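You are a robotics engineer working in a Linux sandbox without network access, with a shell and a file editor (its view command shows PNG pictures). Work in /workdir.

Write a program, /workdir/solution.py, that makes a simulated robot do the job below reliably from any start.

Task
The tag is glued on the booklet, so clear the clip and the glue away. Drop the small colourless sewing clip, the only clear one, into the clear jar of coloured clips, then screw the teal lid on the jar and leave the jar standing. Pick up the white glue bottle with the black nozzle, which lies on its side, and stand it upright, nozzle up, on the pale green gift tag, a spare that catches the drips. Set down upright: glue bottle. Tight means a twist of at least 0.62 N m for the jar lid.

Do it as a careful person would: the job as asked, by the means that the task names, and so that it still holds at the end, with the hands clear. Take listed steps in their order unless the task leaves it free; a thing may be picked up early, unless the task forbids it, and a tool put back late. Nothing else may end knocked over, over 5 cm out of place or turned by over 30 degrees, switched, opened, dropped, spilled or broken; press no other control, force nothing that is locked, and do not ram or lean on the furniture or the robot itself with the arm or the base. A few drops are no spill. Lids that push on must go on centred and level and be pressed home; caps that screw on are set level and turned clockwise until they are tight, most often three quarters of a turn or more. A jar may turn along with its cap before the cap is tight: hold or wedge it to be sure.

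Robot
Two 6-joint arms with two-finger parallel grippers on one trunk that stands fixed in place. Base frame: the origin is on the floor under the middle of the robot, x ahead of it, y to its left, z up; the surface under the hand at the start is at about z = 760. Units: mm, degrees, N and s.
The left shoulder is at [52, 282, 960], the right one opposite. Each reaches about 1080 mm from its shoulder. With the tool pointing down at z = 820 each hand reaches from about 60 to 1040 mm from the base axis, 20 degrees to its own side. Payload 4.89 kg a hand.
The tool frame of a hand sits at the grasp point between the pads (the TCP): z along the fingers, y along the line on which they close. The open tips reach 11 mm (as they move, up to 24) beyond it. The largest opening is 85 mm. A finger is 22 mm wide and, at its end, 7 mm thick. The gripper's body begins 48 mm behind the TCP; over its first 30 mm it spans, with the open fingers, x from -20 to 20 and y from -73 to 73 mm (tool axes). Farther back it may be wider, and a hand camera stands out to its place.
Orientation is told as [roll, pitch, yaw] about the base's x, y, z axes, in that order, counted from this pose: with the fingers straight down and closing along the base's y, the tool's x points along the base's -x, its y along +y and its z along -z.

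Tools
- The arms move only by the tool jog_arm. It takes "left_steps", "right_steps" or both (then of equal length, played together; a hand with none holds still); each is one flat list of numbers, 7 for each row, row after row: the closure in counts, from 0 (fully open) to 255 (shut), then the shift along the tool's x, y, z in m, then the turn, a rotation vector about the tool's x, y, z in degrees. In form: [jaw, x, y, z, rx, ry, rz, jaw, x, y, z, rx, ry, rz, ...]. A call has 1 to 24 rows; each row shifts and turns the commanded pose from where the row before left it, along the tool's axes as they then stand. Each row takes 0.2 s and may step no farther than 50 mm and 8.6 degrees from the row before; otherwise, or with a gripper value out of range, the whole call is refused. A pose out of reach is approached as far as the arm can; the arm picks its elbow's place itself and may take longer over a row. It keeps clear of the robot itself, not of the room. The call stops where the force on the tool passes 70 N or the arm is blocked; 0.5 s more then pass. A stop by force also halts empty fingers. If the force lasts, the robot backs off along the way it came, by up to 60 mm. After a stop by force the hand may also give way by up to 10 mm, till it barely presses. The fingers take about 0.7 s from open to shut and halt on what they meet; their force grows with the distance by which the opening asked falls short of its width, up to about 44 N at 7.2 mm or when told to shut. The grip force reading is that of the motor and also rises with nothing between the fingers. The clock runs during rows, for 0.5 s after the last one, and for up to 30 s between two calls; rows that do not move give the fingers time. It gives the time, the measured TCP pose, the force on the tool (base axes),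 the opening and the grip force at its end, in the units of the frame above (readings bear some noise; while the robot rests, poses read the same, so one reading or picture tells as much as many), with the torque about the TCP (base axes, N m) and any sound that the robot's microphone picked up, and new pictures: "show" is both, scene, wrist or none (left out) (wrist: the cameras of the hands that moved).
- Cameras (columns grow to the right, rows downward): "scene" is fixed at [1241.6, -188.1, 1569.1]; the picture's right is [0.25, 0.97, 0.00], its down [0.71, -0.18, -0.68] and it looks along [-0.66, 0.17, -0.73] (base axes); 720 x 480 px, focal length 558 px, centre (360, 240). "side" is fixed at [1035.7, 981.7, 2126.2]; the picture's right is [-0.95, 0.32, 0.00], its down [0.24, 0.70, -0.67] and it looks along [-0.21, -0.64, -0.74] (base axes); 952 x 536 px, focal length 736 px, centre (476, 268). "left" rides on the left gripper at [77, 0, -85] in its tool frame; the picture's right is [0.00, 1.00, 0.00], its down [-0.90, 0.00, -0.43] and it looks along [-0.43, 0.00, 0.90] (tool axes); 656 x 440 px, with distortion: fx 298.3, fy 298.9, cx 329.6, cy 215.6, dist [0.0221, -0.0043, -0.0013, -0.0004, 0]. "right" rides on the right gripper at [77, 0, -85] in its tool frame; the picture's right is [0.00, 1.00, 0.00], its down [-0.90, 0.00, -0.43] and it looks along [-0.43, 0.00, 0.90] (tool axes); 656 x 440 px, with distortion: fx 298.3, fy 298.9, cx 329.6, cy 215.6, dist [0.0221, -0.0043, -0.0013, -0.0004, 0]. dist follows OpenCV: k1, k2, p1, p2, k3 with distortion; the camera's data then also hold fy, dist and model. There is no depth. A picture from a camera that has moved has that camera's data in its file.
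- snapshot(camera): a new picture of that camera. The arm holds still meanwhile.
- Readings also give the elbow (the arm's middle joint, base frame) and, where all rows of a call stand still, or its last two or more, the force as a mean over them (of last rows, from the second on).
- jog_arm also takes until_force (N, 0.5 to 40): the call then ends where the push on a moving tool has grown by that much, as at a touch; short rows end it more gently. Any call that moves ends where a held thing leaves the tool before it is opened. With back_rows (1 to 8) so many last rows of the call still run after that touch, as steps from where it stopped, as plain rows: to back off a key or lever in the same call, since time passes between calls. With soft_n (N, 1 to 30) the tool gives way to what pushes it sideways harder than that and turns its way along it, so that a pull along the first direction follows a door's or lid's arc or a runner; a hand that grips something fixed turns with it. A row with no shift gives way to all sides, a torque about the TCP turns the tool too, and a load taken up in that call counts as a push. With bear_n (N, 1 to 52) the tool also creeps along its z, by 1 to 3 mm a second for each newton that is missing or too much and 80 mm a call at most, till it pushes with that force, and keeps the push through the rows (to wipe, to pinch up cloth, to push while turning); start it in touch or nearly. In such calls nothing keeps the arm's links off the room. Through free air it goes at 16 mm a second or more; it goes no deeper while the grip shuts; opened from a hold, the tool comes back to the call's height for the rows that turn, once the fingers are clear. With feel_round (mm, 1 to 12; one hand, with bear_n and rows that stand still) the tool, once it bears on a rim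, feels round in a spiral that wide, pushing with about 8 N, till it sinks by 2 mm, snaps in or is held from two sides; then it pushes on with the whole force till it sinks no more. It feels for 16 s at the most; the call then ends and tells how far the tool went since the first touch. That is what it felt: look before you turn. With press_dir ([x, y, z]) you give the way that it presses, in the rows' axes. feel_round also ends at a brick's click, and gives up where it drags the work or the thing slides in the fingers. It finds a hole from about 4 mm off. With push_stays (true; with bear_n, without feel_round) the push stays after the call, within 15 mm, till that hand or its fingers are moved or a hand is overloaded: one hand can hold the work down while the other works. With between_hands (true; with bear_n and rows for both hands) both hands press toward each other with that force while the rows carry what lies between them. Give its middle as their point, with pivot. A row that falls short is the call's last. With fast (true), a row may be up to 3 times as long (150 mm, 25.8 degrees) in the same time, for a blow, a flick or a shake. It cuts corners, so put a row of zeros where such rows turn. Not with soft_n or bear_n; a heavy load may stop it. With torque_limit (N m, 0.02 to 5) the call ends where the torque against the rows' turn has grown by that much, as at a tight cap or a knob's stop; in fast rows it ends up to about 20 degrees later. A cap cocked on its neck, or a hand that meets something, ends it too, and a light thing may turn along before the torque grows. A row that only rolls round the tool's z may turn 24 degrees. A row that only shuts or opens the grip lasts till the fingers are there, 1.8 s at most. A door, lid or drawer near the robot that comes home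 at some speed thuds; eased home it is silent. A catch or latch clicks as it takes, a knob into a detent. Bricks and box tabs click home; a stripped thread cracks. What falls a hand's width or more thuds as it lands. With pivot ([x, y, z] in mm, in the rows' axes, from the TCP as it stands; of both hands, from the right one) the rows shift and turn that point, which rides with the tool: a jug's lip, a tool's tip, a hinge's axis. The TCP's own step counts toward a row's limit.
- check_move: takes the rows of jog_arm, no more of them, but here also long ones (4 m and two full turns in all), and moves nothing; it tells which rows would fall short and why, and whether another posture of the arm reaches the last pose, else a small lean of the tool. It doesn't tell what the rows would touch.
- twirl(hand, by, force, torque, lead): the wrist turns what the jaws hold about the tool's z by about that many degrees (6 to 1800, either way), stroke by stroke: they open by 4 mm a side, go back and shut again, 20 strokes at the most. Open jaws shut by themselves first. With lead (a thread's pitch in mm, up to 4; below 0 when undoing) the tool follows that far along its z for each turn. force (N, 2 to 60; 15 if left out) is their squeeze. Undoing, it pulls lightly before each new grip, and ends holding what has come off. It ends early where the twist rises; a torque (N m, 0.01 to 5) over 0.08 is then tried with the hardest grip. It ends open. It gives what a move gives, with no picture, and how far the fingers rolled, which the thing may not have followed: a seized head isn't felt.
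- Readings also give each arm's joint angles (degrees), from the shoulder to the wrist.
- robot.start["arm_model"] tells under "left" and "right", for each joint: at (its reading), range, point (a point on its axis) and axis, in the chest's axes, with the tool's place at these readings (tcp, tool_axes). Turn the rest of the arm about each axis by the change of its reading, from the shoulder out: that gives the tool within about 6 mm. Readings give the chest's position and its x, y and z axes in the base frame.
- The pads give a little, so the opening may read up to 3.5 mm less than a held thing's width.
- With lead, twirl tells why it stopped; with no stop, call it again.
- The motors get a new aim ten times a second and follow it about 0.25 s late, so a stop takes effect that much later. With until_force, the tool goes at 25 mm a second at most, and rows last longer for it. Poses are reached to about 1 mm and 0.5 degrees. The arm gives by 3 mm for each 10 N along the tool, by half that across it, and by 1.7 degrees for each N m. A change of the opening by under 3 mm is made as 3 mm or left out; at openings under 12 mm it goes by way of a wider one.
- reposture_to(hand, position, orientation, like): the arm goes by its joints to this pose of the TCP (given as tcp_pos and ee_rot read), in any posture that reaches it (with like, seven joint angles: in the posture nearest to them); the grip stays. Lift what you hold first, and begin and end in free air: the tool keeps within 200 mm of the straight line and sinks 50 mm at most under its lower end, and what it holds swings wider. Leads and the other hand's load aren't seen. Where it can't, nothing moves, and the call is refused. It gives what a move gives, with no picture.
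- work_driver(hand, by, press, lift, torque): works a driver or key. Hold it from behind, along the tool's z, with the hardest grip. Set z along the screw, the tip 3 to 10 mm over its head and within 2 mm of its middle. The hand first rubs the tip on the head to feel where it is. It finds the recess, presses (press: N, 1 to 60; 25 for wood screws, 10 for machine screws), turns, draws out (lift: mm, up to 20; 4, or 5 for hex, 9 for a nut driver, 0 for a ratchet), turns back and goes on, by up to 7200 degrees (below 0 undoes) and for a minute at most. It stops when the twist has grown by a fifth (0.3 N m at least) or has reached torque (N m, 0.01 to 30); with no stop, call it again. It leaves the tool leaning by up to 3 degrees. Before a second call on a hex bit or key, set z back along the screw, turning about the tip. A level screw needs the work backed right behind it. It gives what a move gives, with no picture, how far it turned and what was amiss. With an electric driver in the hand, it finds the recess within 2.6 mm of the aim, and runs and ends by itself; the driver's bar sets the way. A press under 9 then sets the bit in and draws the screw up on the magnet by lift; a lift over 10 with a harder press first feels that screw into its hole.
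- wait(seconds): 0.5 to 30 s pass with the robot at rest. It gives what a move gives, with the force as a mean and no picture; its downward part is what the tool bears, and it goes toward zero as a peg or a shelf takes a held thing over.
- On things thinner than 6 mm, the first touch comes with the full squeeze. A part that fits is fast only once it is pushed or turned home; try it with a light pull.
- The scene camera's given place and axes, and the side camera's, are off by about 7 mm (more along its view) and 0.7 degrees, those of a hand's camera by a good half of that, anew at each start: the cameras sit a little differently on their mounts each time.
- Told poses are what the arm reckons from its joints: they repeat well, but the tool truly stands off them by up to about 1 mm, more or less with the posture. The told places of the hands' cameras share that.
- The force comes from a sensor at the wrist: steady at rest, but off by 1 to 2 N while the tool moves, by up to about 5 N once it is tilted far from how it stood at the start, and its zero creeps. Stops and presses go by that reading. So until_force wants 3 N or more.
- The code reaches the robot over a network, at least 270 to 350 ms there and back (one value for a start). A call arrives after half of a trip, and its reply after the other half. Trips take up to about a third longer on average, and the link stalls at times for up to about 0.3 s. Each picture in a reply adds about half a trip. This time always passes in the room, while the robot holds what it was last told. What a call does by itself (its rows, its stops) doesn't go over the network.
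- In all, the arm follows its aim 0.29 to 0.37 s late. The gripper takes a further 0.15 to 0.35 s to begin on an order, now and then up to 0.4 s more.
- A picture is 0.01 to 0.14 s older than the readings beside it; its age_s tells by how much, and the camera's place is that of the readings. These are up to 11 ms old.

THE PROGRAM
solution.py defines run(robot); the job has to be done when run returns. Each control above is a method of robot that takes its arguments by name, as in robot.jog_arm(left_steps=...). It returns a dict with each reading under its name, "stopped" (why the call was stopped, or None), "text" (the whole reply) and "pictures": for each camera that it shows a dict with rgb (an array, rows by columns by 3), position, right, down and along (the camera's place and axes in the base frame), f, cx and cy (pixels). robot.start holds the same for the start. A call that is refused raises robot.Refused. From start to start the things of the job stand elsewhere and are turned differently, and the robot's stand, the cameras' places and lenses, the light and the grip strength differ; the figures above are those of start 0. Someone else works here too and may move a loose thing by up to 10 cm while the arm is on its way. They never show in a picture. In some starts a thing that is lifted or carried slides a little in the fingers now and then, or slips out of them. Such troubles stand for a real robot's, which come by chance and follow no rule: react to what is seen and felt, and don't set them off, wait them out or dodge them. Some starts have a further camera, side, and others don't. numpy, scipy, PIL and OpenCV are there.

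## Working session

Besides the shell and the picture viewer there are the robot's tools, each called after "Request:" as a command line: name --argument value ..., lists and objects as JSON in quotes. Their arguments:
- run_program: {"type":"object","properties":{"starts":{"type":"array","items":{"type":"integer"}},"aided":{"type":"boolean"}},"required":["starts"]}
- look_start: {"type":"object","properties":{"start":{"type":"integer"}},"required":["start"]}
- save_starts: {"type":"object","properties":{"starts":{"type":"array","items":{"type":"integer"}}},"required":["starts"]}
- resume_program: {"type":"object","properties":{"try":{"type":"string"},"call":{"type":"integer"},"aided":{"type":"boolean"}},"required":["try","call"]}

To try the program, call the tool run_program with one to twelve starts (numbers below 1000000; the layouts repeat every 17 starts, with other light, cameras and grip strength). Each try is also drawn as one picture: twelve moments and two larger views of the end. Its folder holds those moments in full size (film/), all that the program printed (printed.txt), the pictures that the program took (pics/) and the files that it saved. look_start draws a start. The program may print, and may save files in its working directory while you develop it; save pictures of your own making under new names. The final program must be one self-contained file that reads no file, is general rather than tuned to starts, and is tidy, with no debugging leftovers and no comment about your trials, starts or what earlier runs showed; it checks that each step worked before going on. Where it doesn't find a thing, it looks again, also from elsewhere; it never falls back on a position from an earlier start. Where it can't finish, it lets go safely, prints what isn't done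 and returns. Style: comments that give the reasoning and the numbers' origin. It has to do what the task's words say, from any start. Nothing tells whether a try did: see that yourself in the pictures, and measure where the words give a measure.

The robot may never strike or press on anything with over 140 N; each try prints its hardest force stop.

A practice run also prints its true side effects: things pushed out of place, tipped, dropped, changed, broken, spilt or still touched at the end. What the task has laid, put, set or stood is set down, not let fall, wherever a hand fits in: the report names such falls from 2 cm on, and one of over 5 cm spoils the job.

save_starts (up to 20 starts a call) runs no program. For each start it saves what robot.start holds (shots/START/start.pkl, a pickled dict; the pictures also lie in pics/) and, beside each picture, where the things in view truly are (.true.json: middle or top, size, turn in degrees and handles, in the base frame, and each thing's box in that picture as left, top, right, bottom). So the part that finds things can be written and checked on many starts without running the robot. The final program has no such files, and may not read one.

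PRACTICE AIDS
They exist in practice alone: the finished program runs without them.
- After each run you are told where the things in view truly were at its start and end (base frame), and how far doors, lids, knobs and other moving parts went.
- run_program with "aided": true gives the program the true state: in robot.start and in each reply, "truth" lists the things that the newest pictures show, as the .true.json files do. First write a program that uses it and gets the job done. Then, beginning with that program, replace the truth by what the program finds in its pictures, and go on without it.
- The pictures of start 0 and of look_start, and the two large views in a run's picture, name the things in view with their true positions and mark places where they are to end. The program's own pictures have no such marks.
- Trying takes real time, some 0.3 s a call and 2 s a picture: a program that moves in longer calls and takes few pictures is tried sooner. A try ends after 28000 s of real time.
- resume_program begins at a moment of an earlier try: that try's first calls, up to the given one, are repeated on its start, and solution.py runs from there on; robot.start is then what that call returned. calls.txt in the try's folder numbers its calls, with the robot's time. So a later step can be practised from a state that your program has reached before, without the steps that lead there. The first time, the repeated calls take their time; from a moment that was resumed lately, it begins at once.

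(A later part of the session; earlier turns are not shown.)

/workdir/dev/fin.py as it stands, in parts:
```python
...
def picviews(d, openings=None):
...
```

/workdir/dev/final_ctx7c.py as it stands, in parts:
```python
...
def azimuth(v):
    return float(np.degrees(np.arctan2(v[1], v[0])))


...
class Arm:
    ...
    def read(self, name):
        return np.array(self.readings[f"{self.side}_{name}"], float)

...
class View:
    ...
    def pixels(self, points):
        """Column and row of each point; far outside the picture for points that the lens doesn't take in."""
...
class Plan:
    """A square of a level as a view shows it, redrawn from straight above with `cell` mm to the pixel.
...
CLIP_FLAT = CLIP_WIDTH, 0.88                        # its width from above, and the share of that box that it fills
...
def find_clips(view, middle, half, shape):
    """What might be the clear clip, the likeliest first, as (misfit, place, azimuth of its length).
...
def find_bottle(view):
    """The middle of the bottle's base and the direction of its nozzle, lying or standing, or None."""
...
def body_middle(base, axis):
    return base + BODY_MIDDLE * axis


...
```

View /tmp/ends049.png

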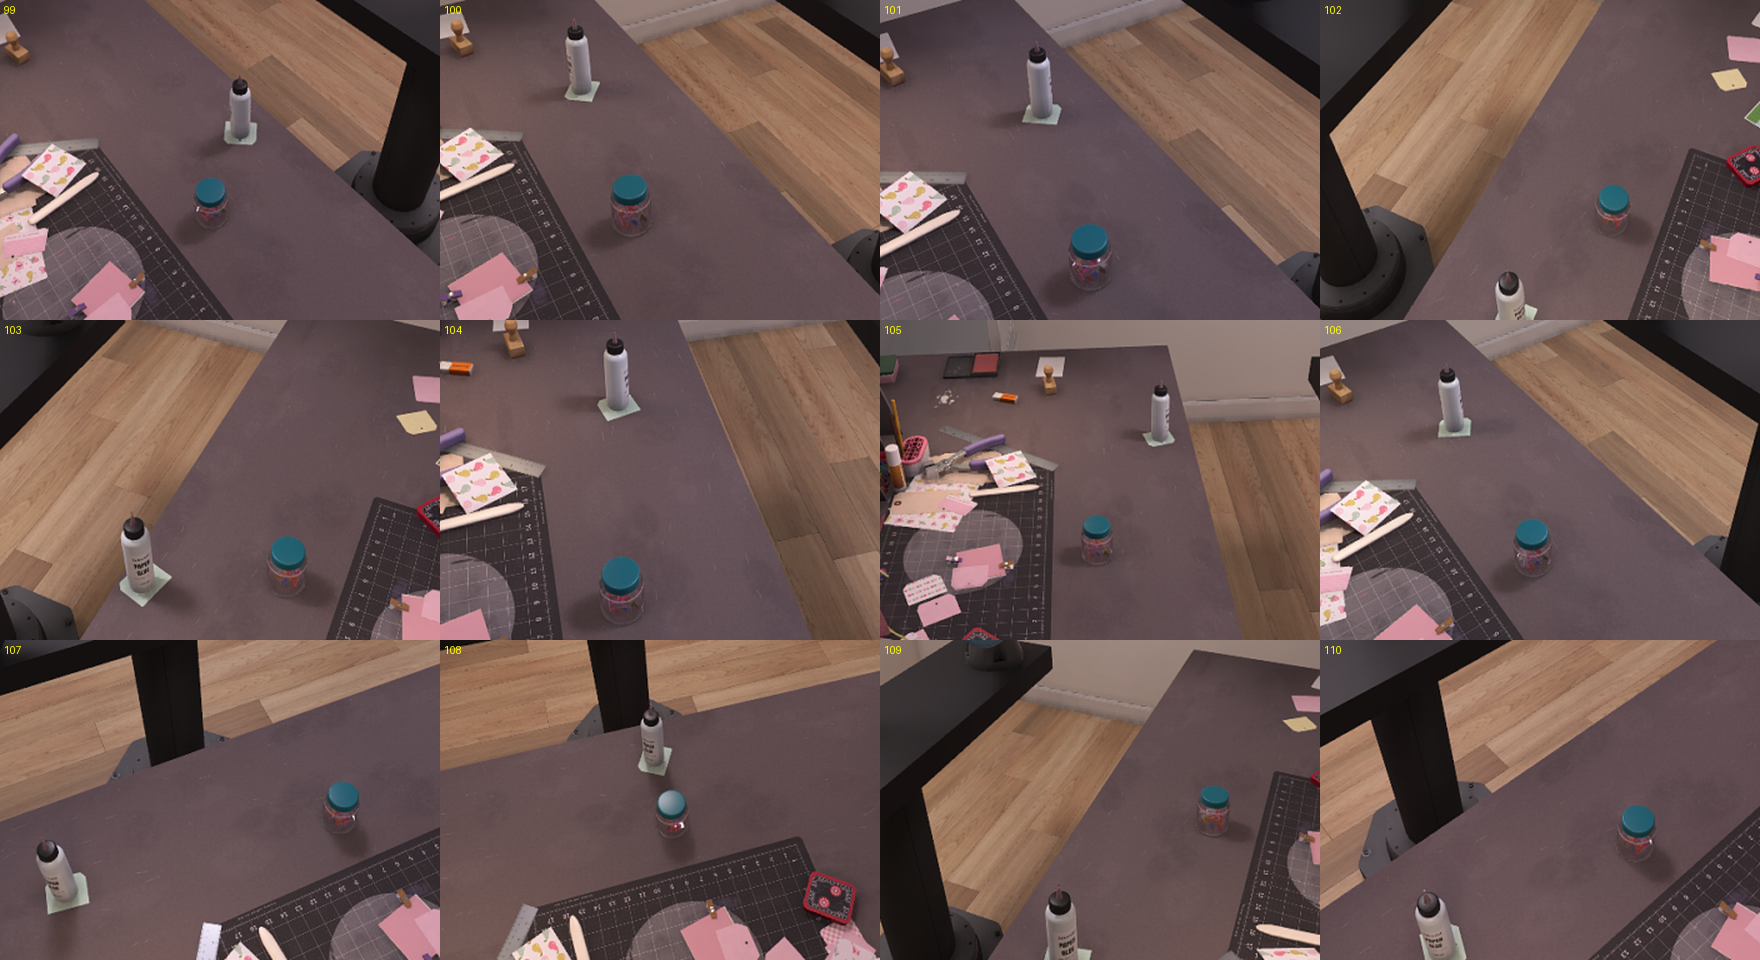

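Request:
run_program --starts '[111,112,113,114,115,116,117,118,119,120,121,122]'

```text
start 111: the program ran to its end; ended at 423 s after 235 calls; force stops 0; side effects: none; picture: runs/050_start111/film.png
truly, at the start (base frame, mm): sewing clip middle [904.0, 140.0, 765.0], turned -155.0 degrees; clip jar middle [750.0, 30.0, 793.0], turned -90.0 degrees; glue bottle middle [951.0, 14.0, 782.0], turned 146.0 degrees; plain gift tag middle [602.0, -14.0, 760.0], turned 109.0 degrees; tag end middle [628.0, -5.0, 760.0], turned to 0.0 degrees (shut 0.0, open 80.0); jar lid middle [750.0, 160.0, 766.0], turned -90.0 degrees; clip jaw middle [749.0, 26.0, 789.0], turned to -0.0 degrees (shut 0.0, open 32.0); sewing clip middle [752.0, 28.0, 789.0], turned -90.0 degrees; clip jaw middle [752.0, 22.0, 779.0], turned to -0.0 degrees (shut 0.0, open 32.0); sewing clip middle [750.0, 25.0, 779.0], turned 0.0 degrees; clip jaw middle [737.0, 28.0, 769.0], turned to -0.0 degrees (shut 0.0, open 32.0); clip jaw middle [752.0, 35.0, 779.0], turned to -0.0 degrees (shut 0.0, open 32.0); sewing clip middle [739.0, 30.0, 769.0], turned -90.0 degrees; sewing clip middle [750.0, 38.0, 779.0], turned 0.0 degrees; clip jaw middle [762.0, 28.0, 769.0], turned to -0.0 degrees (shut 0.0, open 32.0); sewing clip middle [764.0, 30.0, 769.0], turned -90.0 degrees
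truly, at the end (base frame, mm): sewing clip middle [761.0, 19.0, 778.0], turned -136.0 degrees; clip jar middle [750.0, 30.0, 793.0], turned -89.0 degrees; glue bottle middle [610.0, -12.0, 835.0], turned 150.0 degrees; plain gift tag middle [602.0, -14.0, 760.0], turned 109.0 degrees
truly, parts that move: tag end turns from 0 (shut) to 80 (open) degrees: 0 at the start, 0 to 0.2 on the way, 0.1 at the end; clip jaw turns from 0 (shut) to 32 (open) degrees: -0 at the start, -0 to -0 on the way, -0 at the end; clip jaw turns from 0 (shut) to 32 (open) degrees: -0 at the start, -0 to -0 on the way, -0 at the end; clip jaw turns from 0 (shut) to 32 (open) degrees: -0 at the start, -0 to -0 on the way, -0 at the end; clip jaw turns from 0 (shut) to 32 (open) degrees: -0 at the start, -0 to -0 on the way, -0 at the end; clip jaw turns from 0 (shut) to 32 (open) degrees: -0 at the start, -0 to -0 on the way, -0 at the end; clip jaw turns from 0 (shut) to 32 (open) degrees: -0 at the start, -0 to -0 on the way, -0 at the end; clip jaw turns from 0 (shut) to 32 (open) degrees: -0 at the start, -0 to -0 on the way, -0 at the end
An attempt to drop the clear clip into the jar was broken off: the fingers shut to 0 mm, which is not the clip.
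Done.

start 112: the program ran to its end; ended at 380 s after 211 calls; force stops 0; side effects: none; picture: runs/050_start112/film.png
truly, at the start (base frame, mm): sewing clip middle [863.0, 113.0, 765.0], turned -33.0 degrees; clip jar middle [750.0, 80.0, 793.0], turned -90.0 degrees; glue bottle middle [951.0, 64.0, 782.0], turned 146.0 degrees; plain gift tag middle [618.0, -7.0, 760.0], turned -71.0 degrees; tag end middle [592.0, -16.0, 760.0], turned to 0.0 degrees (shut 0.0, open 80.0); jar lid middle [750.0, 210.0, 766.0], turned -90.0 degrees; clip jaw middle [749.0, 77.0, 789.0], turned to -0.0 degrees (shut 0.0, open 32.0); sewing clip middle [752.0, 79.0, 789.0], turned -90.0 degrees; clip jaw middle [752.0, 72.0, 779.0], turned to -0.0 degrees (shut 0.0, open 32.0); sewing clip middle [750.0, 75.0, 779.0], turned 0.0 degrees; clip jaw middle [737.0, 78.0, 769.0], turned to -0.0 degrees (shut 0.0, open 32.0); clip jaw middle [752.0, 85.0, 779.0], turned to -0.0 degrees (shut 0.0, open 32.0); sewing clip middle [750.0, 88.0, 779.0], turned 0.0 degrees; sewing clip middle [739.0, 80.0, 769.0], turned -90.0 degrees
truly, at the end (base frame, mm): sewing clip middle [748.0, 80.0, 797.0], turned 1.0 degrees; clip jar middle [750.0, 80.0, 793.0], turned -90.0 degrees; glue bottle middle [609.0, -12.0, 835.0], turned 150.0 degrees; plain gift tag middle [618.0, -7.0, 760.0], turned -71.0 degrees
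truly, parts that move: tag end turns from 0 (shut) to 80 (open) degrees: 0 at the start, 0 to 0.2 on the way, 0 at the end; clip jaw turns from 0 (shut) to 32 (open) degrees: -0 at the start, -0 to -0 on the way, -0 at the end; clip jaw turns from 0 (shut) to 32 (open) degrees: -0 at the start, -0 to -0 on the way, -0 at the end; clip jaw turns from 0 (shut) to 32 (open) degrees: -0 at the start, -0 to -0 on the way, -0 at the end; clip jaw turns from 0 (shut) to 32 (open) degrees: -0 at the start, -0 to -0 on the way, -0 at the end; clip jaw turns from 0 (shut) to 32 (open) degrees: -0 at the start, -0 to -0 on the way, -0 at the end; clip jaw turns from 0 (shut) to 32 (open) degrees: -0 at the start, -0 to -0 on the way, -0 at the end; clip jaw turns from 0 (shut) to 32 (open) degrees: 2 at the start, 2 to 2 on the way, 2 at the end
Done.

start 113: the program ran to its end; ended at 390 s after 215 calls; force stops 0; side effects: none; picture: runs/050_start113/film.png
truly, at the start (base frame, mm): sewing clip middle [862.0, 205.0, 765.0], turned -73.0 degrees; clip jar middle [750.0, 30.0, 793.0], turned -90.0 degrees; glue bottle middle [951.0, 14.0, 782.0], turned 146.0 degrees; plain gift tag middle [571.0, -294.0, 760.0], turned 47.0 degrees; jar lid middle [750.0, 160.0, 766.0], turned -90.0 degrees; tag end middle [591.0, -312.0, 760.0], turned to 0.0 degrees (shut 0.0, open 80.0); clip jaw middle [863.0, 203.0, 767.0], turned to -0.0 degrees (shut 0.0, open 32.0); plain gift tag middle [860.0, 462.0, 760.0], turned 38.0 degrees; tag end middle [876.0, 440.0, 760.0], turned to 0.0 degrees (shut 0.0, open 80.0); sewing clip middle [750.0, 38.0, 779.0], turned 0.0 degrees; sewing clip middle [752.0, 28.0, 789.0], turned -90.0 degrees; clip jaw middle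 [749.0, 26.0, 789.0], turned to -0.0 degrees (shut 0.0, open 32.0); clip jaw middle [752.0, 35.0, 779.0], turned to -0.0 degrees (shut 0.0, open 32.0); sewing clip middle [750.0, 25.0, 779.0], turned 0.0 degrees; tin lid middle [951.0, 242.0, 774.0], turned to -0.0 degrees (shut 0.0, open 115.0); sewing clip middle [739.0, 30.0, 769.0], turned -90.0 degrees
truly, at the end (base frame, mm): sewing clip middle [739.0, 30.0, 786.0], turned 168.0 degrees; clip jar middle [750.0, 30.0, 793.0], turned -90.0 degrees; glue bottle middle [577.0, -299.0, 835.0], turned 150.0 degrees; plain gift tag middle [571.0, -294.0, 760.0], turned 47.0 degrees
truly, parts that move: tag end turns from 0 (shut) to 80 (open) degrees: 0 at the start, 0 to 0 on the way, 0 at the end; clip jaw turns from 0 (shut) to 32 (open) degrees: -0 at the start, -0 to -0 on the way, -0 at the end; tag end turns from 0 (shut) to 80 (open) degrees: 0 at the start, 0 to 0 on the way, 0 at the end; clip jaw turns from 0 (shut) to 32 (open) degrees: -0 at the start, -0 to -0 on the way, -0 at the end; clip jaw turns from 0 (shut) to 32 (open) degrees: -0 at the start, -0 to -0 on the way, -0 at the end; tin lid turns from 0 (shut) to 115 (open) degrees: -0 at the start, -0 to -0 on the way, -0 at the end; tag end turns from 0 (shut) to 80 (open) degrees: 0 at the start, 0 to 0.2 on the way, 0 at the end; clip jaw turns from 0 (shut) to 32 (open) degrees: -0 at the start, -0 to -0 on the way, -0 at the end
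Done.

start 114: the program ran to its end; ended at 401 s after 212 calls; force stops 0; side effects: none; picture: runs/050_start114/film.png
truly, at the start (base frame, mm): sewing clip middle [871.0, 45.0, 765.0], turned -96.0 degrees; clip jar middle [750.0, 30.0, 793.0], turned -90.0 degrees; glue bottle middle [951.0, 14.0, 782.0], turned 146.0 degrees; plain gift tag middle [589.0, -91.0, 760.0], turned -4.0 degrees; tag end middle [587.0, -118.0, 760.0], turned to 0.0 degrees (shut 0.0, open 80.0)
truly, at the end (base frame, mm): sewing clip middle [742.0, 15.0, 769.0], turned 153.0 degrees; clip jar middle [751.0, 31.0, 793.0], turned -90.0 degrees; glue bottle middle [588.0, -101.0, 835.0], turned 150.0 degrees; plain gift tag middle [589.0, -91.0, 760.0], turned -4.0 degrees
truly, parts that move: tag end turns from 0 (shut) to 80 (open) degrees: 0 at the start, -0.1 to 0 on the way, 0 at the end; clip jaw turns from 0 (shut) to 32 (open) degrees: -0 at the start, -0 to -0 on the way, -0 at the end; clip jaw turns from 0 (shut) to 32 (open) degrees: -0 at the start, -0 to -0 on the way, -0 at the end; clip jaw turns from 0 (shut) to 32 (open) degrees: -0 at the start, -0 to -0 on the way, -0 at the end; clip jaw turns from 0 (shut) to 32 (open) degrees: -0 at the start, -0 to -0 on the way, -0 at the end; clip jaw turns from 0 (shut) to 32 (open) degrees: -0 at the start, -0 to -0 on the way, -0 at the end; clip jaw turns from 0 (shut) to 32 (open) degrees: -0 at the start, -0 to -0 on the way, -0 at the end; clip jaw turns from 0 (shut) to 32 (open) degrees: 2 at the start, 1.9 to 2 on the way, 1.9 at the end
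Done.

start 115: the program ran to its end; ended at 394 s after 218 calls; force stops 0; side effects: none; picture: runs/050_start115/film.png
truly, at the start (base frame, mm): sewing clip middle [911.0, 171.0, 765.0], turned -132.0 degrees; clip jar middle [800.0, 30.0, 793.0], turned -90.0 degrees; glue bottle middle [1001.0, 14.0, 782.0], turned 146.0 degrees; plain gift tag middle [774.0, -271.0, 760.0], turned 157.0 degrees; jar lid middle [800.0, 160.0, 766.0], turned -90.0 degrees; tag end middle [784.0, -246.0, 760.0], turned to 0.0 degrees (shut 0.0, open 80.0); sewing clip middle [800.0, 38.0, 779.0], turned 0.0 degrees; clip jaw middle [799.0, 26.0, 789.0], turned to -0.0 degrees (shut 0.0, open 32.0); sewing clip middle [802.0, 28.0, 789.0], turned -90.0 degrees; clip jaw middle [802.0, 35.0, 779.0], turned to -0.0 degrees (shut 0.0, open 32.0); sewing clip middle [800.0, 25.0, 779.0], turned 0.0 degrees; clip jaw middle [787.0, 28.0, 769.0], turned to -0.0 degrees (shut 0.0, open 32.0); sewing clip middle [789.0, 30.0, 769.0], turned -90.0 degrees; clip jaw middle [802.0, 22.0, 779.0], turned to -0.0 degrees (shut 0.0, open 32.0); clip jaw middle [801.0, 32.0, 769.0], turned to -0.0 degrees (shut 0.0, open 32.0); clip jaw middle [812.0, 28.0, 769.0], turned to -0.0 degrees (shut 0.0, open 32.0)
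truly, at the end (base frame, mm): sewing clip middle [784.0, 32.0, 778.0], turned -167.0 degrees; clip jar middle [800.0, 29.0, 793.0], turned -89.0 degrees; glue bottle middle [778.0, -263.0, 835.0], turned 150.0 degrees; plain gift tag middle [774.0, -271.0, 760.0], turned 157.0 degrees
truly, parts that move: tag end turns from 0 (shut) to 80 (open) degrees: 0 at the start, -0.1 to 0.1 on the way, 0.1 at the end; clip jaw turns from 0 (shut) to 32 (open) degrees: -0 at the start, -0 to -0 on the way, -0 at the end; clip jaw turns from 0 (shut) to 32 (open) degrees: -0 at the start, -0 to -0 on the way, -0 at the end; clip jaw turns from 0 (shut) to 32 (open) degrees: -0 at the start, -0 to -0 on the way, -0 at the end; clip jaw turns from 0 (shut) to 32 (open) degrees: -0 at the start, -0 to -0 on the way, -0 at the end; clip jaw turns from 0 (shut) to 32 (open) degrees: -0 at the start, -0 to -0 on the way, -0 at the end; clip jaw turns from 0 (shut) to 32 (open) degrees: -0 at the start, -0 to -0 on the way, -0 at the end; clip jaw turns from 0 (shut) to 32 (open) degrees: -0 at the start, -0 to -0 on the way, -0 at the end
Done.

start 116: the program ran to its end; ended at 423 s after 232 calls; force stops 0; side effects: none; picture: runs/050_start116/film.png
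truly, at the start (base frame, mm): clip jar middle [750.0, 30.0, 793.0], turned -90.0 degrees; glue bottle middle [951.0, 14.0, 782.0], turned 146.0 degrees; plain gift tag middle [593.0, -83.0, 760.0], turned 137.0 degrees; tag end middle [612.0, -63.0, 760.0], turned to 0.0 degrees (shut 0.0, open 80.0); clip jaw middle [749.0, 26.0, 789.0], turned to -0.0 degrees (shut 0.0, open 32.0); sewing clip middle [752.0, 28.0, 789.0], turned -90.0 degrees; clip jaw middle [752.0, 22.0, 779.0], turned to -0.0 degrees (shut 0.0, open 32.0); sewing clip middle [750.0, 25.0, 779.0], turned 0.0 degrees; clip jaw middle [737.0, 28.0, 769.0], turned to -0.0 degrees (shut 0.0, open 32.0); clip jaw middle [752.0, 35.0, 779.0], turned to -0.0 degrees (shut 0.0, open 32.0); sewing clip middle [739.0, 30.0, 769.0], turned -90.0 degrees; sewing clip middle [750.0, 38.0, 779.0], turned 0.0 degrees; clip jaw middle [751.0, 32.0, 769.0], turned to -0.0 degrees (shut 0.0, open 32.0); clip jaw middle [762.0, 28.0, 769.0], turned to -0.0 degrees (shut 0.0, open 32.0); jar lid middle [750.0, 160.0, 766.0], turned -90.0 degrees; pear card middle [925.0, -218.0, 776.0], turned 23.0 degrees
truly, at the end (base frame, mm): sewing clip middle [745.0, 14.0, 769.0], turned 162.0 degrees; clip jar middle [750.0, 31.0, 793.0], turned -89.0 degrees; glue bottle middle [598.0, -78.0, 835.0], turned 150.0 degrees; plain gift tag middle [593.0, -83.0, 760.0], turned 137.0 degrees
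truly, parts that move: tag end turns from 0 (shut) to 80 (open) degrees: 0 at the start, -0.2 to 0.1 on the way, 0.1 at the end; clip jaw turns from 0 (shut) to 32 (open) degrees: -0 at the start, -0 to -0 on the way, -0 at the end; clip jaw turns from 0 (shut) to 32 (open) degrees: -0 at the start, -0 to -0 on the way, -0 at the end; clip jaw turns from 0 (shut) to 32 (open) degrees: -0 at the start, -0 to -0 on the way, -0 at the end; clip jaw turns from 0 (shut) to 32 (open) degrees: -0 at the start, -0 to -0 on the way, -0 at the end; clip jaw turns from 0 (shut) to 32 (open) degrees: -0 at the start, -0 to -0 on the way, -0 at the end; clip jaw turns from 0 (shut) to 32 (open) degrees: -0 at the start, -0 to -0 on the way, -0 at the end; clip jaw turns from 0 (shut) to 32 (open) degrees: -0 at the start, -0 to -0 on the way, -0 at the end
An attempt to drop the clear clip into the jar was broken off: the fingers shut to 0 mm, which is not the clip.
Done.

start 117: the program ran to its end; ended at 394 s after 216 calls; force stops 0; side effects: none; picture: runs/050_start117/film.png
truly, at the start (base frame, mm): sewing clip middle [920.0, 171.0, 765.0], turned -110.0 degrees; clip jar middle [800.0, 30.0, 793.0], turned -90.0 degrees; glue bottle middle [1001.0, 14.0, 782.0], turned 146.0 degrees; plain gift tag middle [731.0, -302.0, 760.0], turned 51.0 degrees; tag end middle [752.0, -319.0, 760.0], turned to 0.0 degrees (shut 0.0, open 80.0); jar lid middle [800.0, 160.0, 766.0], turned -90.0 degrees
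truly, at the end (base frame, mm): sewing clip middle [784.0, 30.0, 769.0], turned -74.0 degrees; clip jar middle [800.0, 30.0, 793.0], turned -90.0 degrees; glue bottle middle [737.0, -307.0, 835.0], turned 180.0 degrees; plain gift tag middle [731.0, -302.0, 760.0], turned 51.0 degrees
truly, parts that move: tag end turns from 0 (shut) to 80 (open) degrees: 0 at the start, -0.1 to 0.1 on the way, 0.1 at the end; clip jaw turns from 0 (shut) to 32 (open) degrees: -0 at the start, -0 to -0 on the way, -0 at the end; clip jaw turns from 0 (shut) to 32 (open) degrees: -0 at the start, -0 to -0 on the way, -0 at the end; clip jaw turns from 0 (shut) to 32 (open) degrees: -0 at the start, -0 to -0 on the way, -0 at the end; clip jaw turns from 0 (shut) to 32 (open) degrees: -0 at the start, -0 to -0 on the way, -0 at the end; clip jaw turns from 0 (shut) to 32 (open) degrees: -0 at the start, -0 to -0 on the way, -0 at the end; clip jaw turns from 0 (shut) to 32 (open) degrees: -0 at the start, -0 to -0 on the way, -0 at the end; clip jaw turns from 0 (shut) to 32 (open) degrees: -0 at the start, -0 to -0 on the way, -0 at the end
Done.

start 118: the program ran to its end; ended at 380 s after 212 calls; force stops 0; side effects: none; picture: runs/050_start118/film.png
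truly, at the start (base frame, mm): sewing clip middle [850.0, 24.0, 765.0], turned -112.0 degrees; clip jar middle [750.0, 30.0, 793.0], turned -90.0 degrees; glue bottle middle [951.0, 14.0, 782.0], turned 146.0 degrees; plain gift tag middle [657.0, -307.0, 760.0], turned -39.0 degrees; tag end middle [640.0, -328.0, 760.0], turned to 0.0 degrees (shut 0.0, open 80.0); jar lid middle [750.0, 160.0, 766.0], turned -90.0 degrees; clip jaw middle [749.0, 26.0, 789.0], turned to -0.0 degrees (shut 0.0, open 32.0); sewing clip middle [752.0, 28.0, 789.0], turned -90.0 degrees; sewing clip middle [750.0, 38.0, 779.0], turned 0.0 degrees; clip jaw middle [752.0, 35.0, 779.0], turned to -0.0 degrees (shut 0.0, open 32.0); sewing clip middle [750.0, 25.0, 779.0], turned 0.0 degrees; clip jaw middle [737.0, 28.0, 769.0], turned to -0.0 degrees (shut 0.0, open 32.0); sewing clip middle [739.0, 30.0, 769.0], turned -90.0 degrees; clip jaw middle [752.0, 22.0, 779.0], turned to -0.0 degrees (shut 0.0, open 32.0); clip jaw middle [751.0, 32.0, 769.0], turned to -0.0 degrees (shut 0.0, open 32.0); clip jaw middle [762.0, 28.0, 769.0], turned to -0.0 degrees (shut 0.0, open 32.0)
truly, at the end (base frame, mm): sewing clip middle [745.0, 12.0, 777.0], turned -83.0 degrees; clip jar middle [750.0, 30.0, 793.0], turned -90.0 degrees; glue bottle middle [651.0, -317.0, 835.0], turned 150.0 degrees; plain gift tag middle [657.0, -307.0, 760.0], turned -39.0 degrees
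truly, parts that move: tag end turns from 0 (shut) to 80 (open) degrees: 0 at the start, 0 to 0.2 on the way, 0 at the end; clip jaw turns from 0 (shut) to 32 (open) degrees: -0 at the start, -0 to -0 on the way, -0 at the end; clip jaw turns from 0 (shut) to 32 (open) degrees: -0 at the start, -0 to -0 on the way, -0 at the end; clip jaw turns from 0 (shut) to 32 (open) degrees: -0 at the start, -0 to -0 on the way, -0 at the end; clip jaw turns from 0 (shut) to 32 (open) degrees: -0 at the start, -0 to -0 on the way, -0 at the end; clip jaw turns from 0 (shut) to 32 (open) degrees: -0 at the start, -0 to -0 on the way, -0 at the end; clip jaw turns from 0 (shut) to 32 (open) degrees: -0 at the start, -0 to -0 on the way, -0 at the end; clip jaw turns from 0 (shut) to 32 (open) degrees: -0 at the start, -0 to -0 on the way, -0 at the end
Done.

start 119: the program ran to its end; ended at 396 s after 212 calls; force stops 0; side effects: none; picture: runs/050_start119/film.png
truly, at the start (base frame, mm): sewing clip middle [915.0, 132.0, 765.0], turned -6.0 degrees; clip jar middle [750.0, 30.0, 793.0], turned -90.0 degrees; glue bottle middle [951.0, 14.0, 782.0], turned 146.0 degrees; plain gift tag middle [684.0, -191.0, 760.0], turned -86.0 degrees; tag end middle [657.0, -192.0, 760.0], turned to 0.0 degrees (shut 0.0, open 80.0); jar lid middle [750.0, 160.0, 766.0], turned -90.0 degrees; clip jaw middle [749.0, 26.0, 789.0], turned to -0.0 degrees (shut 0.0, open 32.0); sewing clip middle [752.0, 28.0, 789.0], turned -90.0 degrees; clip jaw middle [752.0, 22.0, 779.0], turned to -0.0 degrees (shut 0.0, open 32.0); sewing clip middle [750.0, 25.0, 779.0], turned 0.0 degrees; clip jaw middle [737.0, 28.0, 769.0], turned to -0.0 degrees (shut 0.0,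 open 32.0); clip jaw middle [752.0, 35.0, 779.0], turned to -0.0 degrees (shut 0.0, open 32.0); sewing clip middle [739.0, 30.0, 769.0], turned -90.0 degrees; sewing clip middle [750.0, 38.0, 779.0], turned 0.0 degrees; clip jaw middle [751.0, 32.0, 769.0], turned to -0.0 degrees (shut 0.0, open 32.0); clip jaw middle [762.0, 28.0, 769.0], turned to -0.0 degrees (shut 0.0, open 32.0)
truly, at the end (base frame, mm): sewing clip middle [735.0, 35.0, 792.0], turned 156.0 degrees; clip jar middle [750.0, 30.0, 793.0], turned -89.0 degrees; glue bottle middle [675.0, -192.0, 835.0], turned -180.0 degrees; plain gift tag middle [684.0, -191.0, 760.0], turned -86.0 degrees
truly, parts that move: tag end turns from 0 (shut) to 80 (open) degrees: 0 at the start, 0 to 0.2 on the way, 0 at the end; clip jaw turns from 0 (shut) to 32 (open) degrees: -0 at the start, -0 to -0 on the way, -0 at the end; clip jaw turns from 0 (shut) to 32 (open) degrees: -0 at the start, -0 to -0 on the way, -0 at the end; clip jaw turns from 0 (shut) to 32 (open) degrees: -0 at the start, -0 to -0 on the way, -0 at the end; clip jaw turns from 0 (shut) to 32 (open) degrees: -0 at the start, -0 to -0 on the way, -0 at the end; clip jaw turns from 0 (shut) to 32 (open) degrees: -0 at the start, -0 to -0 on the way, -0 at the end; clip jaw turns from 0 (shut) to 32 (open) degrees: -0 at the start, -0 to -0 on the way, -0 at the end; clip jaw turns from 0 (shut) to 32 (open) degrees: -0 at the start, -0 to -0 on the way, -0 at the end
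Done.

start 120: the program ran to its end; ended at 425 s after 232 calls; force stops 0; side effects: none; picture: runs/050_start120/film.png
truly, at the start (base frame, mm): sewing clip middle [849.0, -7.0, 765.0], turned -61.0 degrees; clip jar middle [750.0, 30.0, 793.0], turned -90.0 degrees; glue bottle middle [951.0, 14.0, 782.0], turned 146.0 degrees; plain gift tag middle [566.0, -57.0, 760.0], turned -105.0 degrees; tag end middle [540.0, -50.0, 760.0], turned to 0.0 degrees (shut 0.0, open 80.0); jar lid middle [750.0, 160.0, 766.0], turned -90.0 degrees; clip jaw middle [749.0, 26.0, 789.0], turned to -0.0 degrees (shut 0.0, open 32.0); sewing clip middle [752.0, 28.0, 789.0], turned -90.0 degrees; clip jaw middle [752.0, 22.0, 779.0], turned to -0.0 degrees (shut 0.0, open 32.0); sewing clip middle [750.0, 25.0, 779.0], turned 0.0 degrees; sewing clip middle [750.0, 38.0, 779.0], turned 0.0 degrees; clip jaw middle [737.0, 28.0, 769.0], turned to -0.0 degrees (shut 0.0, open 32.0); clip jaw middle [752.0, 35.0, 779.0], turned to -0.0 degrees (shut 0.0, open 32.0); sewing clip middle [739.0, 30.0, 769.0], turned -90.0 degrees; clip jaw middle [751.0, 32.0, 769.0], turned to -0.0 degrees (shut 0.0, open 32.0); clip jaw middle [762.0, 28.0, 769.0], turned to -0.0 degrees (shut 0.0, open 32.0)
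truly, at the end (base frame, mm): sewing clip middle [735.0, 26.0, 791.0], turned -169.0 degrees; clip jar middle [750.0, 29.0, 793.0], turned -89.0 degrees; glue bottle middle [556.0, -57.0, 835.0], turned -148.0 degrees; plain gift tag middle [566.0, -57.0, 760.0], turned -105.0 degrees
truly, parts that move: tag end turns from 0 (shut) to 80 (open) degrees: 0 at the start, 0 to 0.2 on the way, 0 at the end; clip jaw turns from 0 (shut) to 32 (open) degrees: -0 at the start, -0 to -0 on the way, -0 at the end; clip jaw turns from 0 (shut) to 32 (open) degrees: -0 at the start, -0 to -0 on the way, -0 at the end; clip jaw turns from 0 (shut) to 32 (open) degrees: -0 at the start, -0 to -0 on the way, -0 at the end; clip jaw turns from 0 (shut) to 32 (open) degrees: -0 at the start, -0 to -0 on the way, -0 at the end; clip jaw turns from 0 (shut) to 32 (open) degrees: -0 at the start, -0 to -0 on the way, -0 at the end; clip jaw turns from 0 (shut) to 32 (open) degrees: -0 at the start, -0 to -0 on the way, -0 at the end; tin lid turns from 0 (shut) to 115 (open) degrees: -0 at the start, -0 to -0 on the way, -0 at the end
An attempt to stand the glue bottle on the green tag was broken off: the bottle is not where it should be.
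Done.

start 121: the program ran to its end; ended at 391 s after 213 calls; force stops 0; side effects: none; picture: runs/050_start121/film.png
truly, at the start (base frame, mm): sewing clip middle [860.0, 1.0, 765.0], turned -163.0 degrees; clip jar middle [750.0, 30.0, 793.0], turned -90.0 degrees; glue bottle middle [951.0, 14.0, 782.0], turned 146.0 degrees; plain gift tag middle [684.0, -351.0, 760.0], turned 14.0 degrees; tag end middle [690.0, -377.0, 760.0], turned to 0.0 degrees (shut 0.0, open 80.0); pear card middle [925.0, -218.0, 776.0], turned 23.0 degrees; offcut card middle [929.0, -271.0, 760.0], turned 19.0 degrees; rubber stamp middle [850.0, -560.0, 792.0], turned -80.0 degrees; ruler middle [966.0, -321.0, 762.0], turned -33.0 degrees; bone folder middle [936.0, -161.0, 765.0], turned -174.0 degrees; jar lid middle [750.0, 160.0, 766.0], turned -90.0 degrees; punch pliers middle [1013.0, -247.0, 775.0], turned 22.0 degrees; clip jaw middle [749.0, 26.0, 789.0], turned to -0.0 degrees (shut 0.0, open 32.0); sewing clip middle [752.0, 28.0, 789.0], turned -90.0 degrees; sewing clip middle [750.0, 38.0, 779.0], turned 0.0 degrees; pliers handle middle [1016.0, -291.0, 774.0], turned to -0.0 degrees (shut 0.0, open 8.0)
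truly, at the end (base frame, mm): sewing clip middle [740.0, 20.0, 787.0], turned 127.0 degrees; clip jar middle [750.0, 30.0, 793.0], turned -89.0 degrees; glue bottle middle [684.0, -362.0, 835.0], turned 150.0 degrees; plain gift tag middle [684.0, -351.0, 760.0], turned 14.0 degrees
truly, parts that move: tag end turns from 0 (shut) to 80 (open) degrees: 0 at the start, 0 to 0.2 on the way, 0 at the end; clip jaw turns from 0 (shut) to 32 (open) degrees: -0 at the start, -0 to -0 on the way, -0 at the end; pliers handle turns from 0 (shut) to 8 (open) degrees: -0 at the start, -0 to -0 on the way, -0 at the end; clip jaw turns from 0 (shut) to 32 (open) degrees: -0 at the start, -0 to -0 on the way, -0 at the end; clip jaw turns from 0 (shut) to 32 (open) degrees: -0 at the start, -0 to -0 on the way, -0 at the end; clip jaw turns from 0 (shut) to 32 (open) degrees: -0 at the start, -0 to -0 on the way, -0 at the end; clip jaw turns from 0 (shut) to 32 (open) degrees: -0 at the start, -0 to -0 on the way, -0 at the end; clip jaw turns from 0 (shut) to 32 (open) degrees: -0 at the start, -0 to -0 on the way, -0 at the end
Done.

start 122: the program ran to its end; ended at 413 s after 216 calls; force stops 0; side effects: none; picture: runs/050_start122/film.png
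truly, at the start (base frame, mm): sewing clip middle [862.0, 168.0, 765.0], turned 98.0 degrees; clip jar middle [750.0, 80.0, 793.0], turned -90.0 degrees; glue bottle middle [951.0, 64.0, 782.0], turned 146.0 degrees; plain gift tag middle [597.0, -288.0, 760.0], turned -166.0 degrees; jar lid middle [750.0, 210.0, 766.0], turned -90.0 degrees; tag end middle [591.0, -262.0, 760.0], turned to 0.0 degrees (shut 0.0, open 80.0); sewing clip middle [750.0, 88.0, 779.0], turned 0.0 degrees; sewing clip middle [752.0, 79.0, 789.0], turned -90.0 degrees; clip jaw middle [749.0, 77.0, 789.0], turned to -0.0 degrees (shut 0.0, open 32.0); clip jaw middle [752.0, 85.0, 779.0], turned to -0.0 degrees (shut 0.0, open 32.0); sewing clip middle [750.0, 75.0, 779.0], turned 0.0 degrees
truly, at the end (base frame, mm): sewing clip middle [734.0, 71.0, 777.0], turned 174.0 degrees; clip jar middle [750.0, 79.0, 793.0], turned -90.0 degrees; glue bottle middle [594.0, -281.0, 835.0], turned 150.0 degrees; plain gift tag middle [597.0, -288.0, 760.0], turned -166.0 degrees
truly, parts that move: tag end turns from 0 (shut) to 80 (open) degrees: 0 at the start, 0 to 0.2 on the way, 0.1 at the end; clip jaw turns from 0 (shut) to 32 (open) degrees: -0 at the start, -0 to -0 on the way, -0 at the end; clip jaw turns from 0 (shut) to 32 (open) degrees: -0 at the start, -0 to -0 on the way, -0 at the end; clip jaw turns from 0 (shut) to 32 (open) degrees: -0 at the start, -0 to -0 on the way, -0 at the end; clip jaw turns from 0 (shut) to 32 (open) degrees: -0 at the start, -0 to -0 on the way, -0 at the end; clip jaw turns from 0 (shut) to 32 (open) degrees: -0 at the start, -0 to -0 on the way, -0 at the end; clip jaw turns from 0 (shut) to 32 (open) degrees: -0 at the start, -0 to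 -0 on the way, -0 at the end; clip jaw turns from 0 (shut) to 32 (open) degrees: 2 at the start, 2 to 2 on the way, 2 at the end
Done.
```

```bash
cd /workdir && python3 - <<'E'
from PIL import Image, ImageDraw
import glob
tiles=[]
for s in range(111,123):
    f=sorted(glob.glob(f'runs/050_start{s}/film/11_*'))[0]
    im=Image.open(f).convert('RGB')
    w,h=im.size
    im=im.crop((int(w*.15),int(h*.22),int(w*.8),int(h*.95))).resize((440,330),Image.LANCZOS)
    ImageDraw.Draw(im).text((4,4),str(s),fill=(255,255,0))
    tiles.append(im)
M=Image.new('RGB',(440*4,330*3))
for i,t in enumerate(tiles): M.paste(t,(440*(i%4),330*(i//4)))
M.save('/tmp/ends050.png')
E
for s in 111 116 120; do echo $s; ls runs/050_start$s/pics | grep png | tr '\n' ' '; echo; done; cat dev/fin.py | head -60
```

```text
111
000_left.png 000_right.png 000_scene.png 000_side.png 006_left.png 010_left.png 014_left.png 019_left.png 023_left.png 030_right.png 033_right.png 037_right.png 042_right.png 046_right.png 054_left.png 073_left.png 080_left.png 092_left.png 096_left.png 103_left.png 107_left.png 115_right.png 119_right.png 126_left.png 132_left.png 142_left.png 155_left.png 207_right.png 211_right.png 215_right.png 218_right.png 224_right.png 229_right.png 242_right.png 246_right.png 251_right.png 256_right.png 262_right.png 269_right.png 
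116
000_left.png 000_right.png 000_scene.png 000_side.png 006_left.png 010_left.png 014_left.png 019_left.png 023_left.png 030_right.png 033_right.png 037_right.png 042_right.png 046_right.png 054_left.png 072_left.png 079_left.png 091_left.png 096_left.png 103_left.png 106_left.png 115_right.png 118_right.png 125_left.png 132_left.png 141_left.png 155_left.png 207_right.png 212_right.png 215_right.png 219_right.png 224_right.png 230_right.png 242_right.png 247_right.png 253_right.png 258_right.png 266_right.png 
120
000_left.png 000_right.png 000_scene.png 000_side.png 006_left.png 010_left.png 014_left.png 019_left.png 023_left.png 030_right.png 033_right.png 037_right.png 042_right.png 046_right.png 053_right.png 065_right.png 070_right.png 077_right.png 081_right.png 088_right.png 092_right.png 099_left.png 106_left.png 115_left.png 129_left.png 183_right.png 188_right.png 191_right.png 194_right.png 200_right.png 205_right.png 219_right.png 222_right.png 227_right.png 238_right.png 242_right.png 247_right.png 252_right.png 258_right.png 265_right.png 
# offline: rebuilds the views of a run of the final build from its pics/
exec(open('/workdir/dev/off.py').read())
def picviews(d, openings=None):
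    out={}; 
    sn=np.sin(np.arctan2(0.43,0.90))
    camrot=None
    for f in sorted(glob.glob(d+'/pics/*_left.png')+glob.glob(d+'/pics/*_right.png')):
        n=int(os.path.basename(f)[:3]); side=os.path.basename(f)[4:-4]
        p=json.load(open(f[:-4]+'.json')); p['rgb']=np.array(Image.open(f).convert('RGB'))
        R=Rotation.from_matrix(np.column_stack([p['right'],p['down'],p['along']])).as_matrix()
        if n==0:
            if side=='left': camrot=pointing_down().T@R
            continue
        out[n]=(side,p,R)
    mount=np.r_[77,0,-85,np.degrees(Rotation.from_matrix(camrot).as_rotvec())]
    V={}
    for side in ('left','right'):
        ns=[n for n in out if out[n][0]==side]
        def mk(n,m,op):
            _,p,R=out[n]; hr=R@camrot.T; hp=np.array(p['position'])-hr@mount[:3]
            v=View(p,hp,hr,op,m); v.rgb=p['rgb']; v.side=side; return v
        first=[mk(n,mount,85) for n in ns[:4]]
        m=find_mount(first,mount)
        strip=Plan(first[0],(680.,200.*(1 if side=='left' else -1)),100,DESK,2.0)
        tint=np.median(strip.red[strip.seen]),np.median(strip.blue[strip.seen])
        for n in ns:
            v=mk(n,m,(openings or {}).get(n,85)); v.balance(tint); V[n]=v
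    return dict(sorted(V.items()))
```

View /tmp/ends050.png

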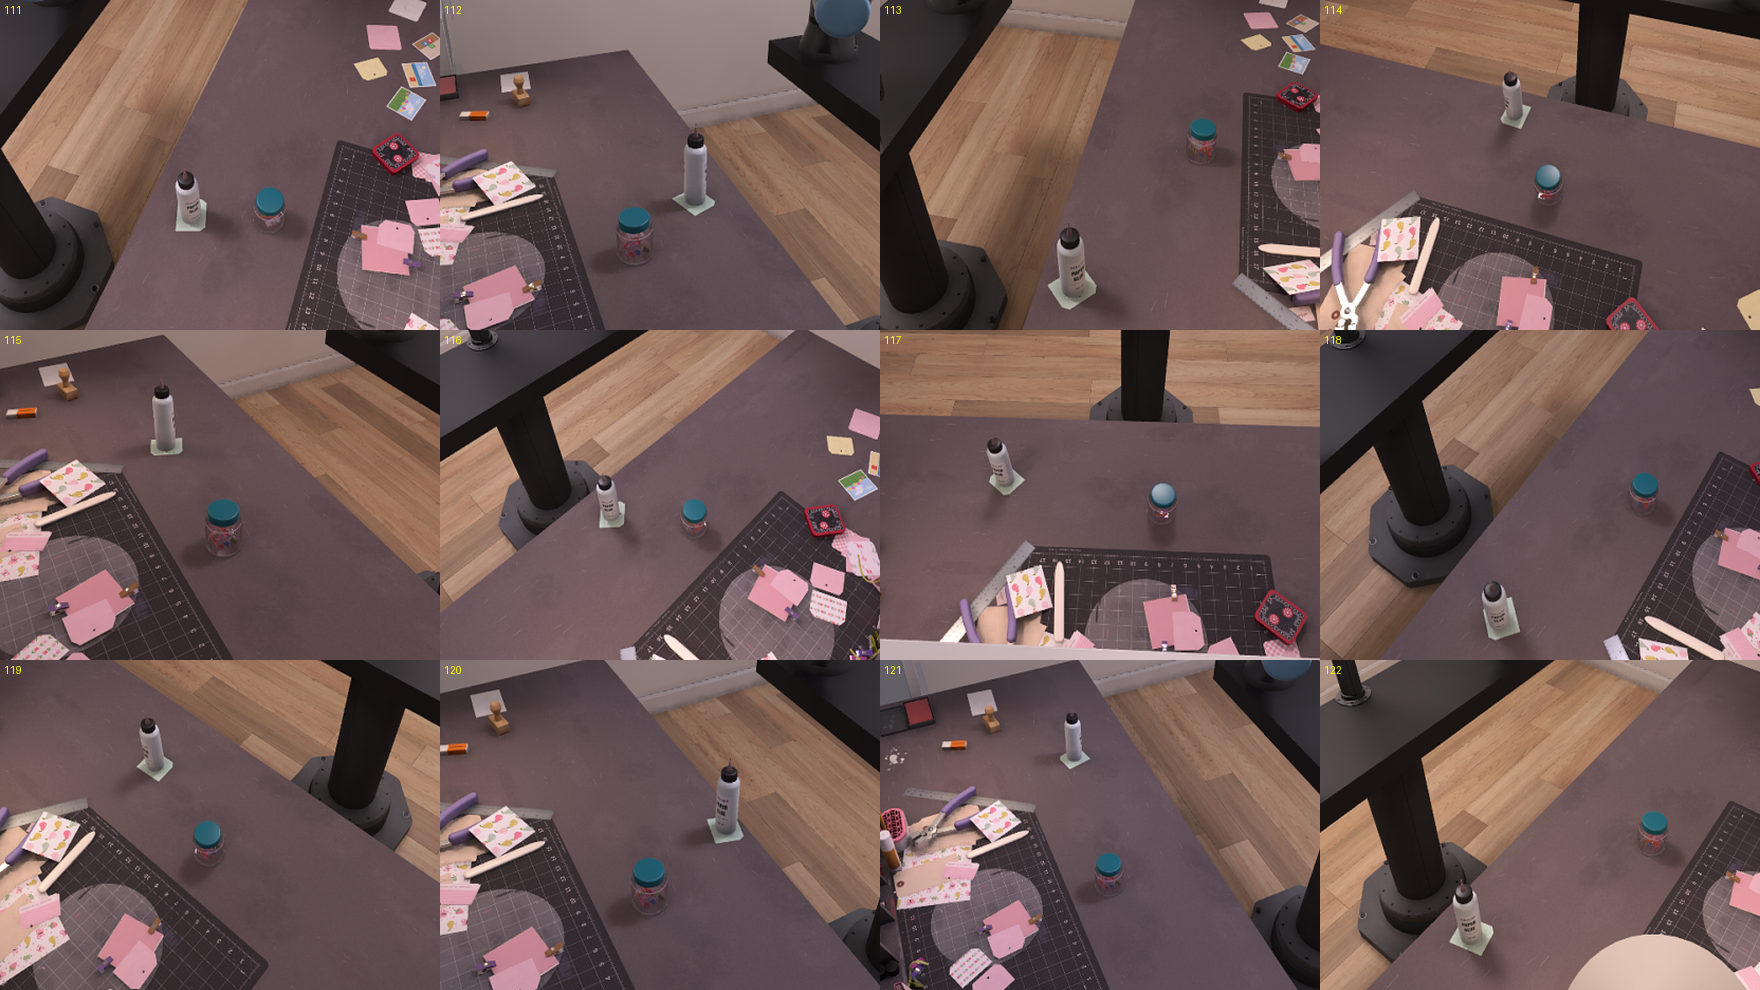

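```bash
cd /workdir && cat > /tmp/rt.py <<'E'
exec(open('/workdir/dev/fin.py').read())
from PIL import ImageDraw
rows=[]
def plan_img(v,mid,half,z):
    p=Plan(v,mid,half,z,2*half/300)
    w=v.pixels(p.points).astype(np.float32)
    im=cv2.remap(v.rgb,w,None,cv2.INTER_LINEAR)
    return Image.fromarray(im).resize((300,300))
spec=[(111,[54,73,80],(904,140),110,766),(116,[54,72,79],None,110,766),(120,[200,205,219,222,227,238],None,200,781)]
M=Image.new('RGB',(1800,900))
for r,(s,ns,mid,half,z) in enumerate(spec):
    V=picviews(f'runs/050_start{s}')
    if mid is None:
        if s==116:
            v=V[54]; mid=v.hand_pos[:2]
        else:
            mid=(800,-100)
    for c,n in enumerate(ns):
        v=V[n]
        if s==120:
            b=find_bottle(v); print(s,n,None if b is None else (np.round(body_middle(*b)),np.round(azimuth(b[1]))), np.round(v.hand_pos))
            half=260
        else:
            print(s,n,[(round(a,2),np.round(b),round(d)) for a,b,d in find_clips(v,mid,130,CLIP_FLAT)][:2])
        t=plan_img(v,mid,half,z); ImageDraw.Draw(t).text((4,4),f'{s}/{n}',fill=(255,255,0)); M.paste(t,(300*c,300*r))
M.save('/tmp/retries.png')
E
python3 /tmp/rt.py
```

```text
111 54 [(0.61, array([905., 141., 766.]), 25)]
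111 73 [(0.76, array([874., 182., 766.]), 75)]
111 80 [(1.02, array([874., 182., 766.]), 76)]
116 54 [(1.03, array([873., 229., 766.]), 54)]
116 72 [(0.52, array([889., 166., 766.]), 20)]
116 79 [(0.59, array([889., 166., 766.]), 22)]
120 200 (array([941.,  -3., 781.]), np.float64(55.0)) [916. -41. 847.]
120 205 None [938.  -8. 790.]
120 219 (array([ 700., -134.,  781.]), np.float64(54.0)) [ 565.  -54. 1010.]
120 222 (array([ 701., -133.,  781.]), np.float64(55.0)) [ 710. -131. 1029.]
120 227 (array([ 655., -170.,  781.]), np.float64(48.0)) [735. -84. 848.]
120 238 (array([ 654., -171.,  781.]), np.float64(48.0)) [ 565.  -54. 1009.]
```

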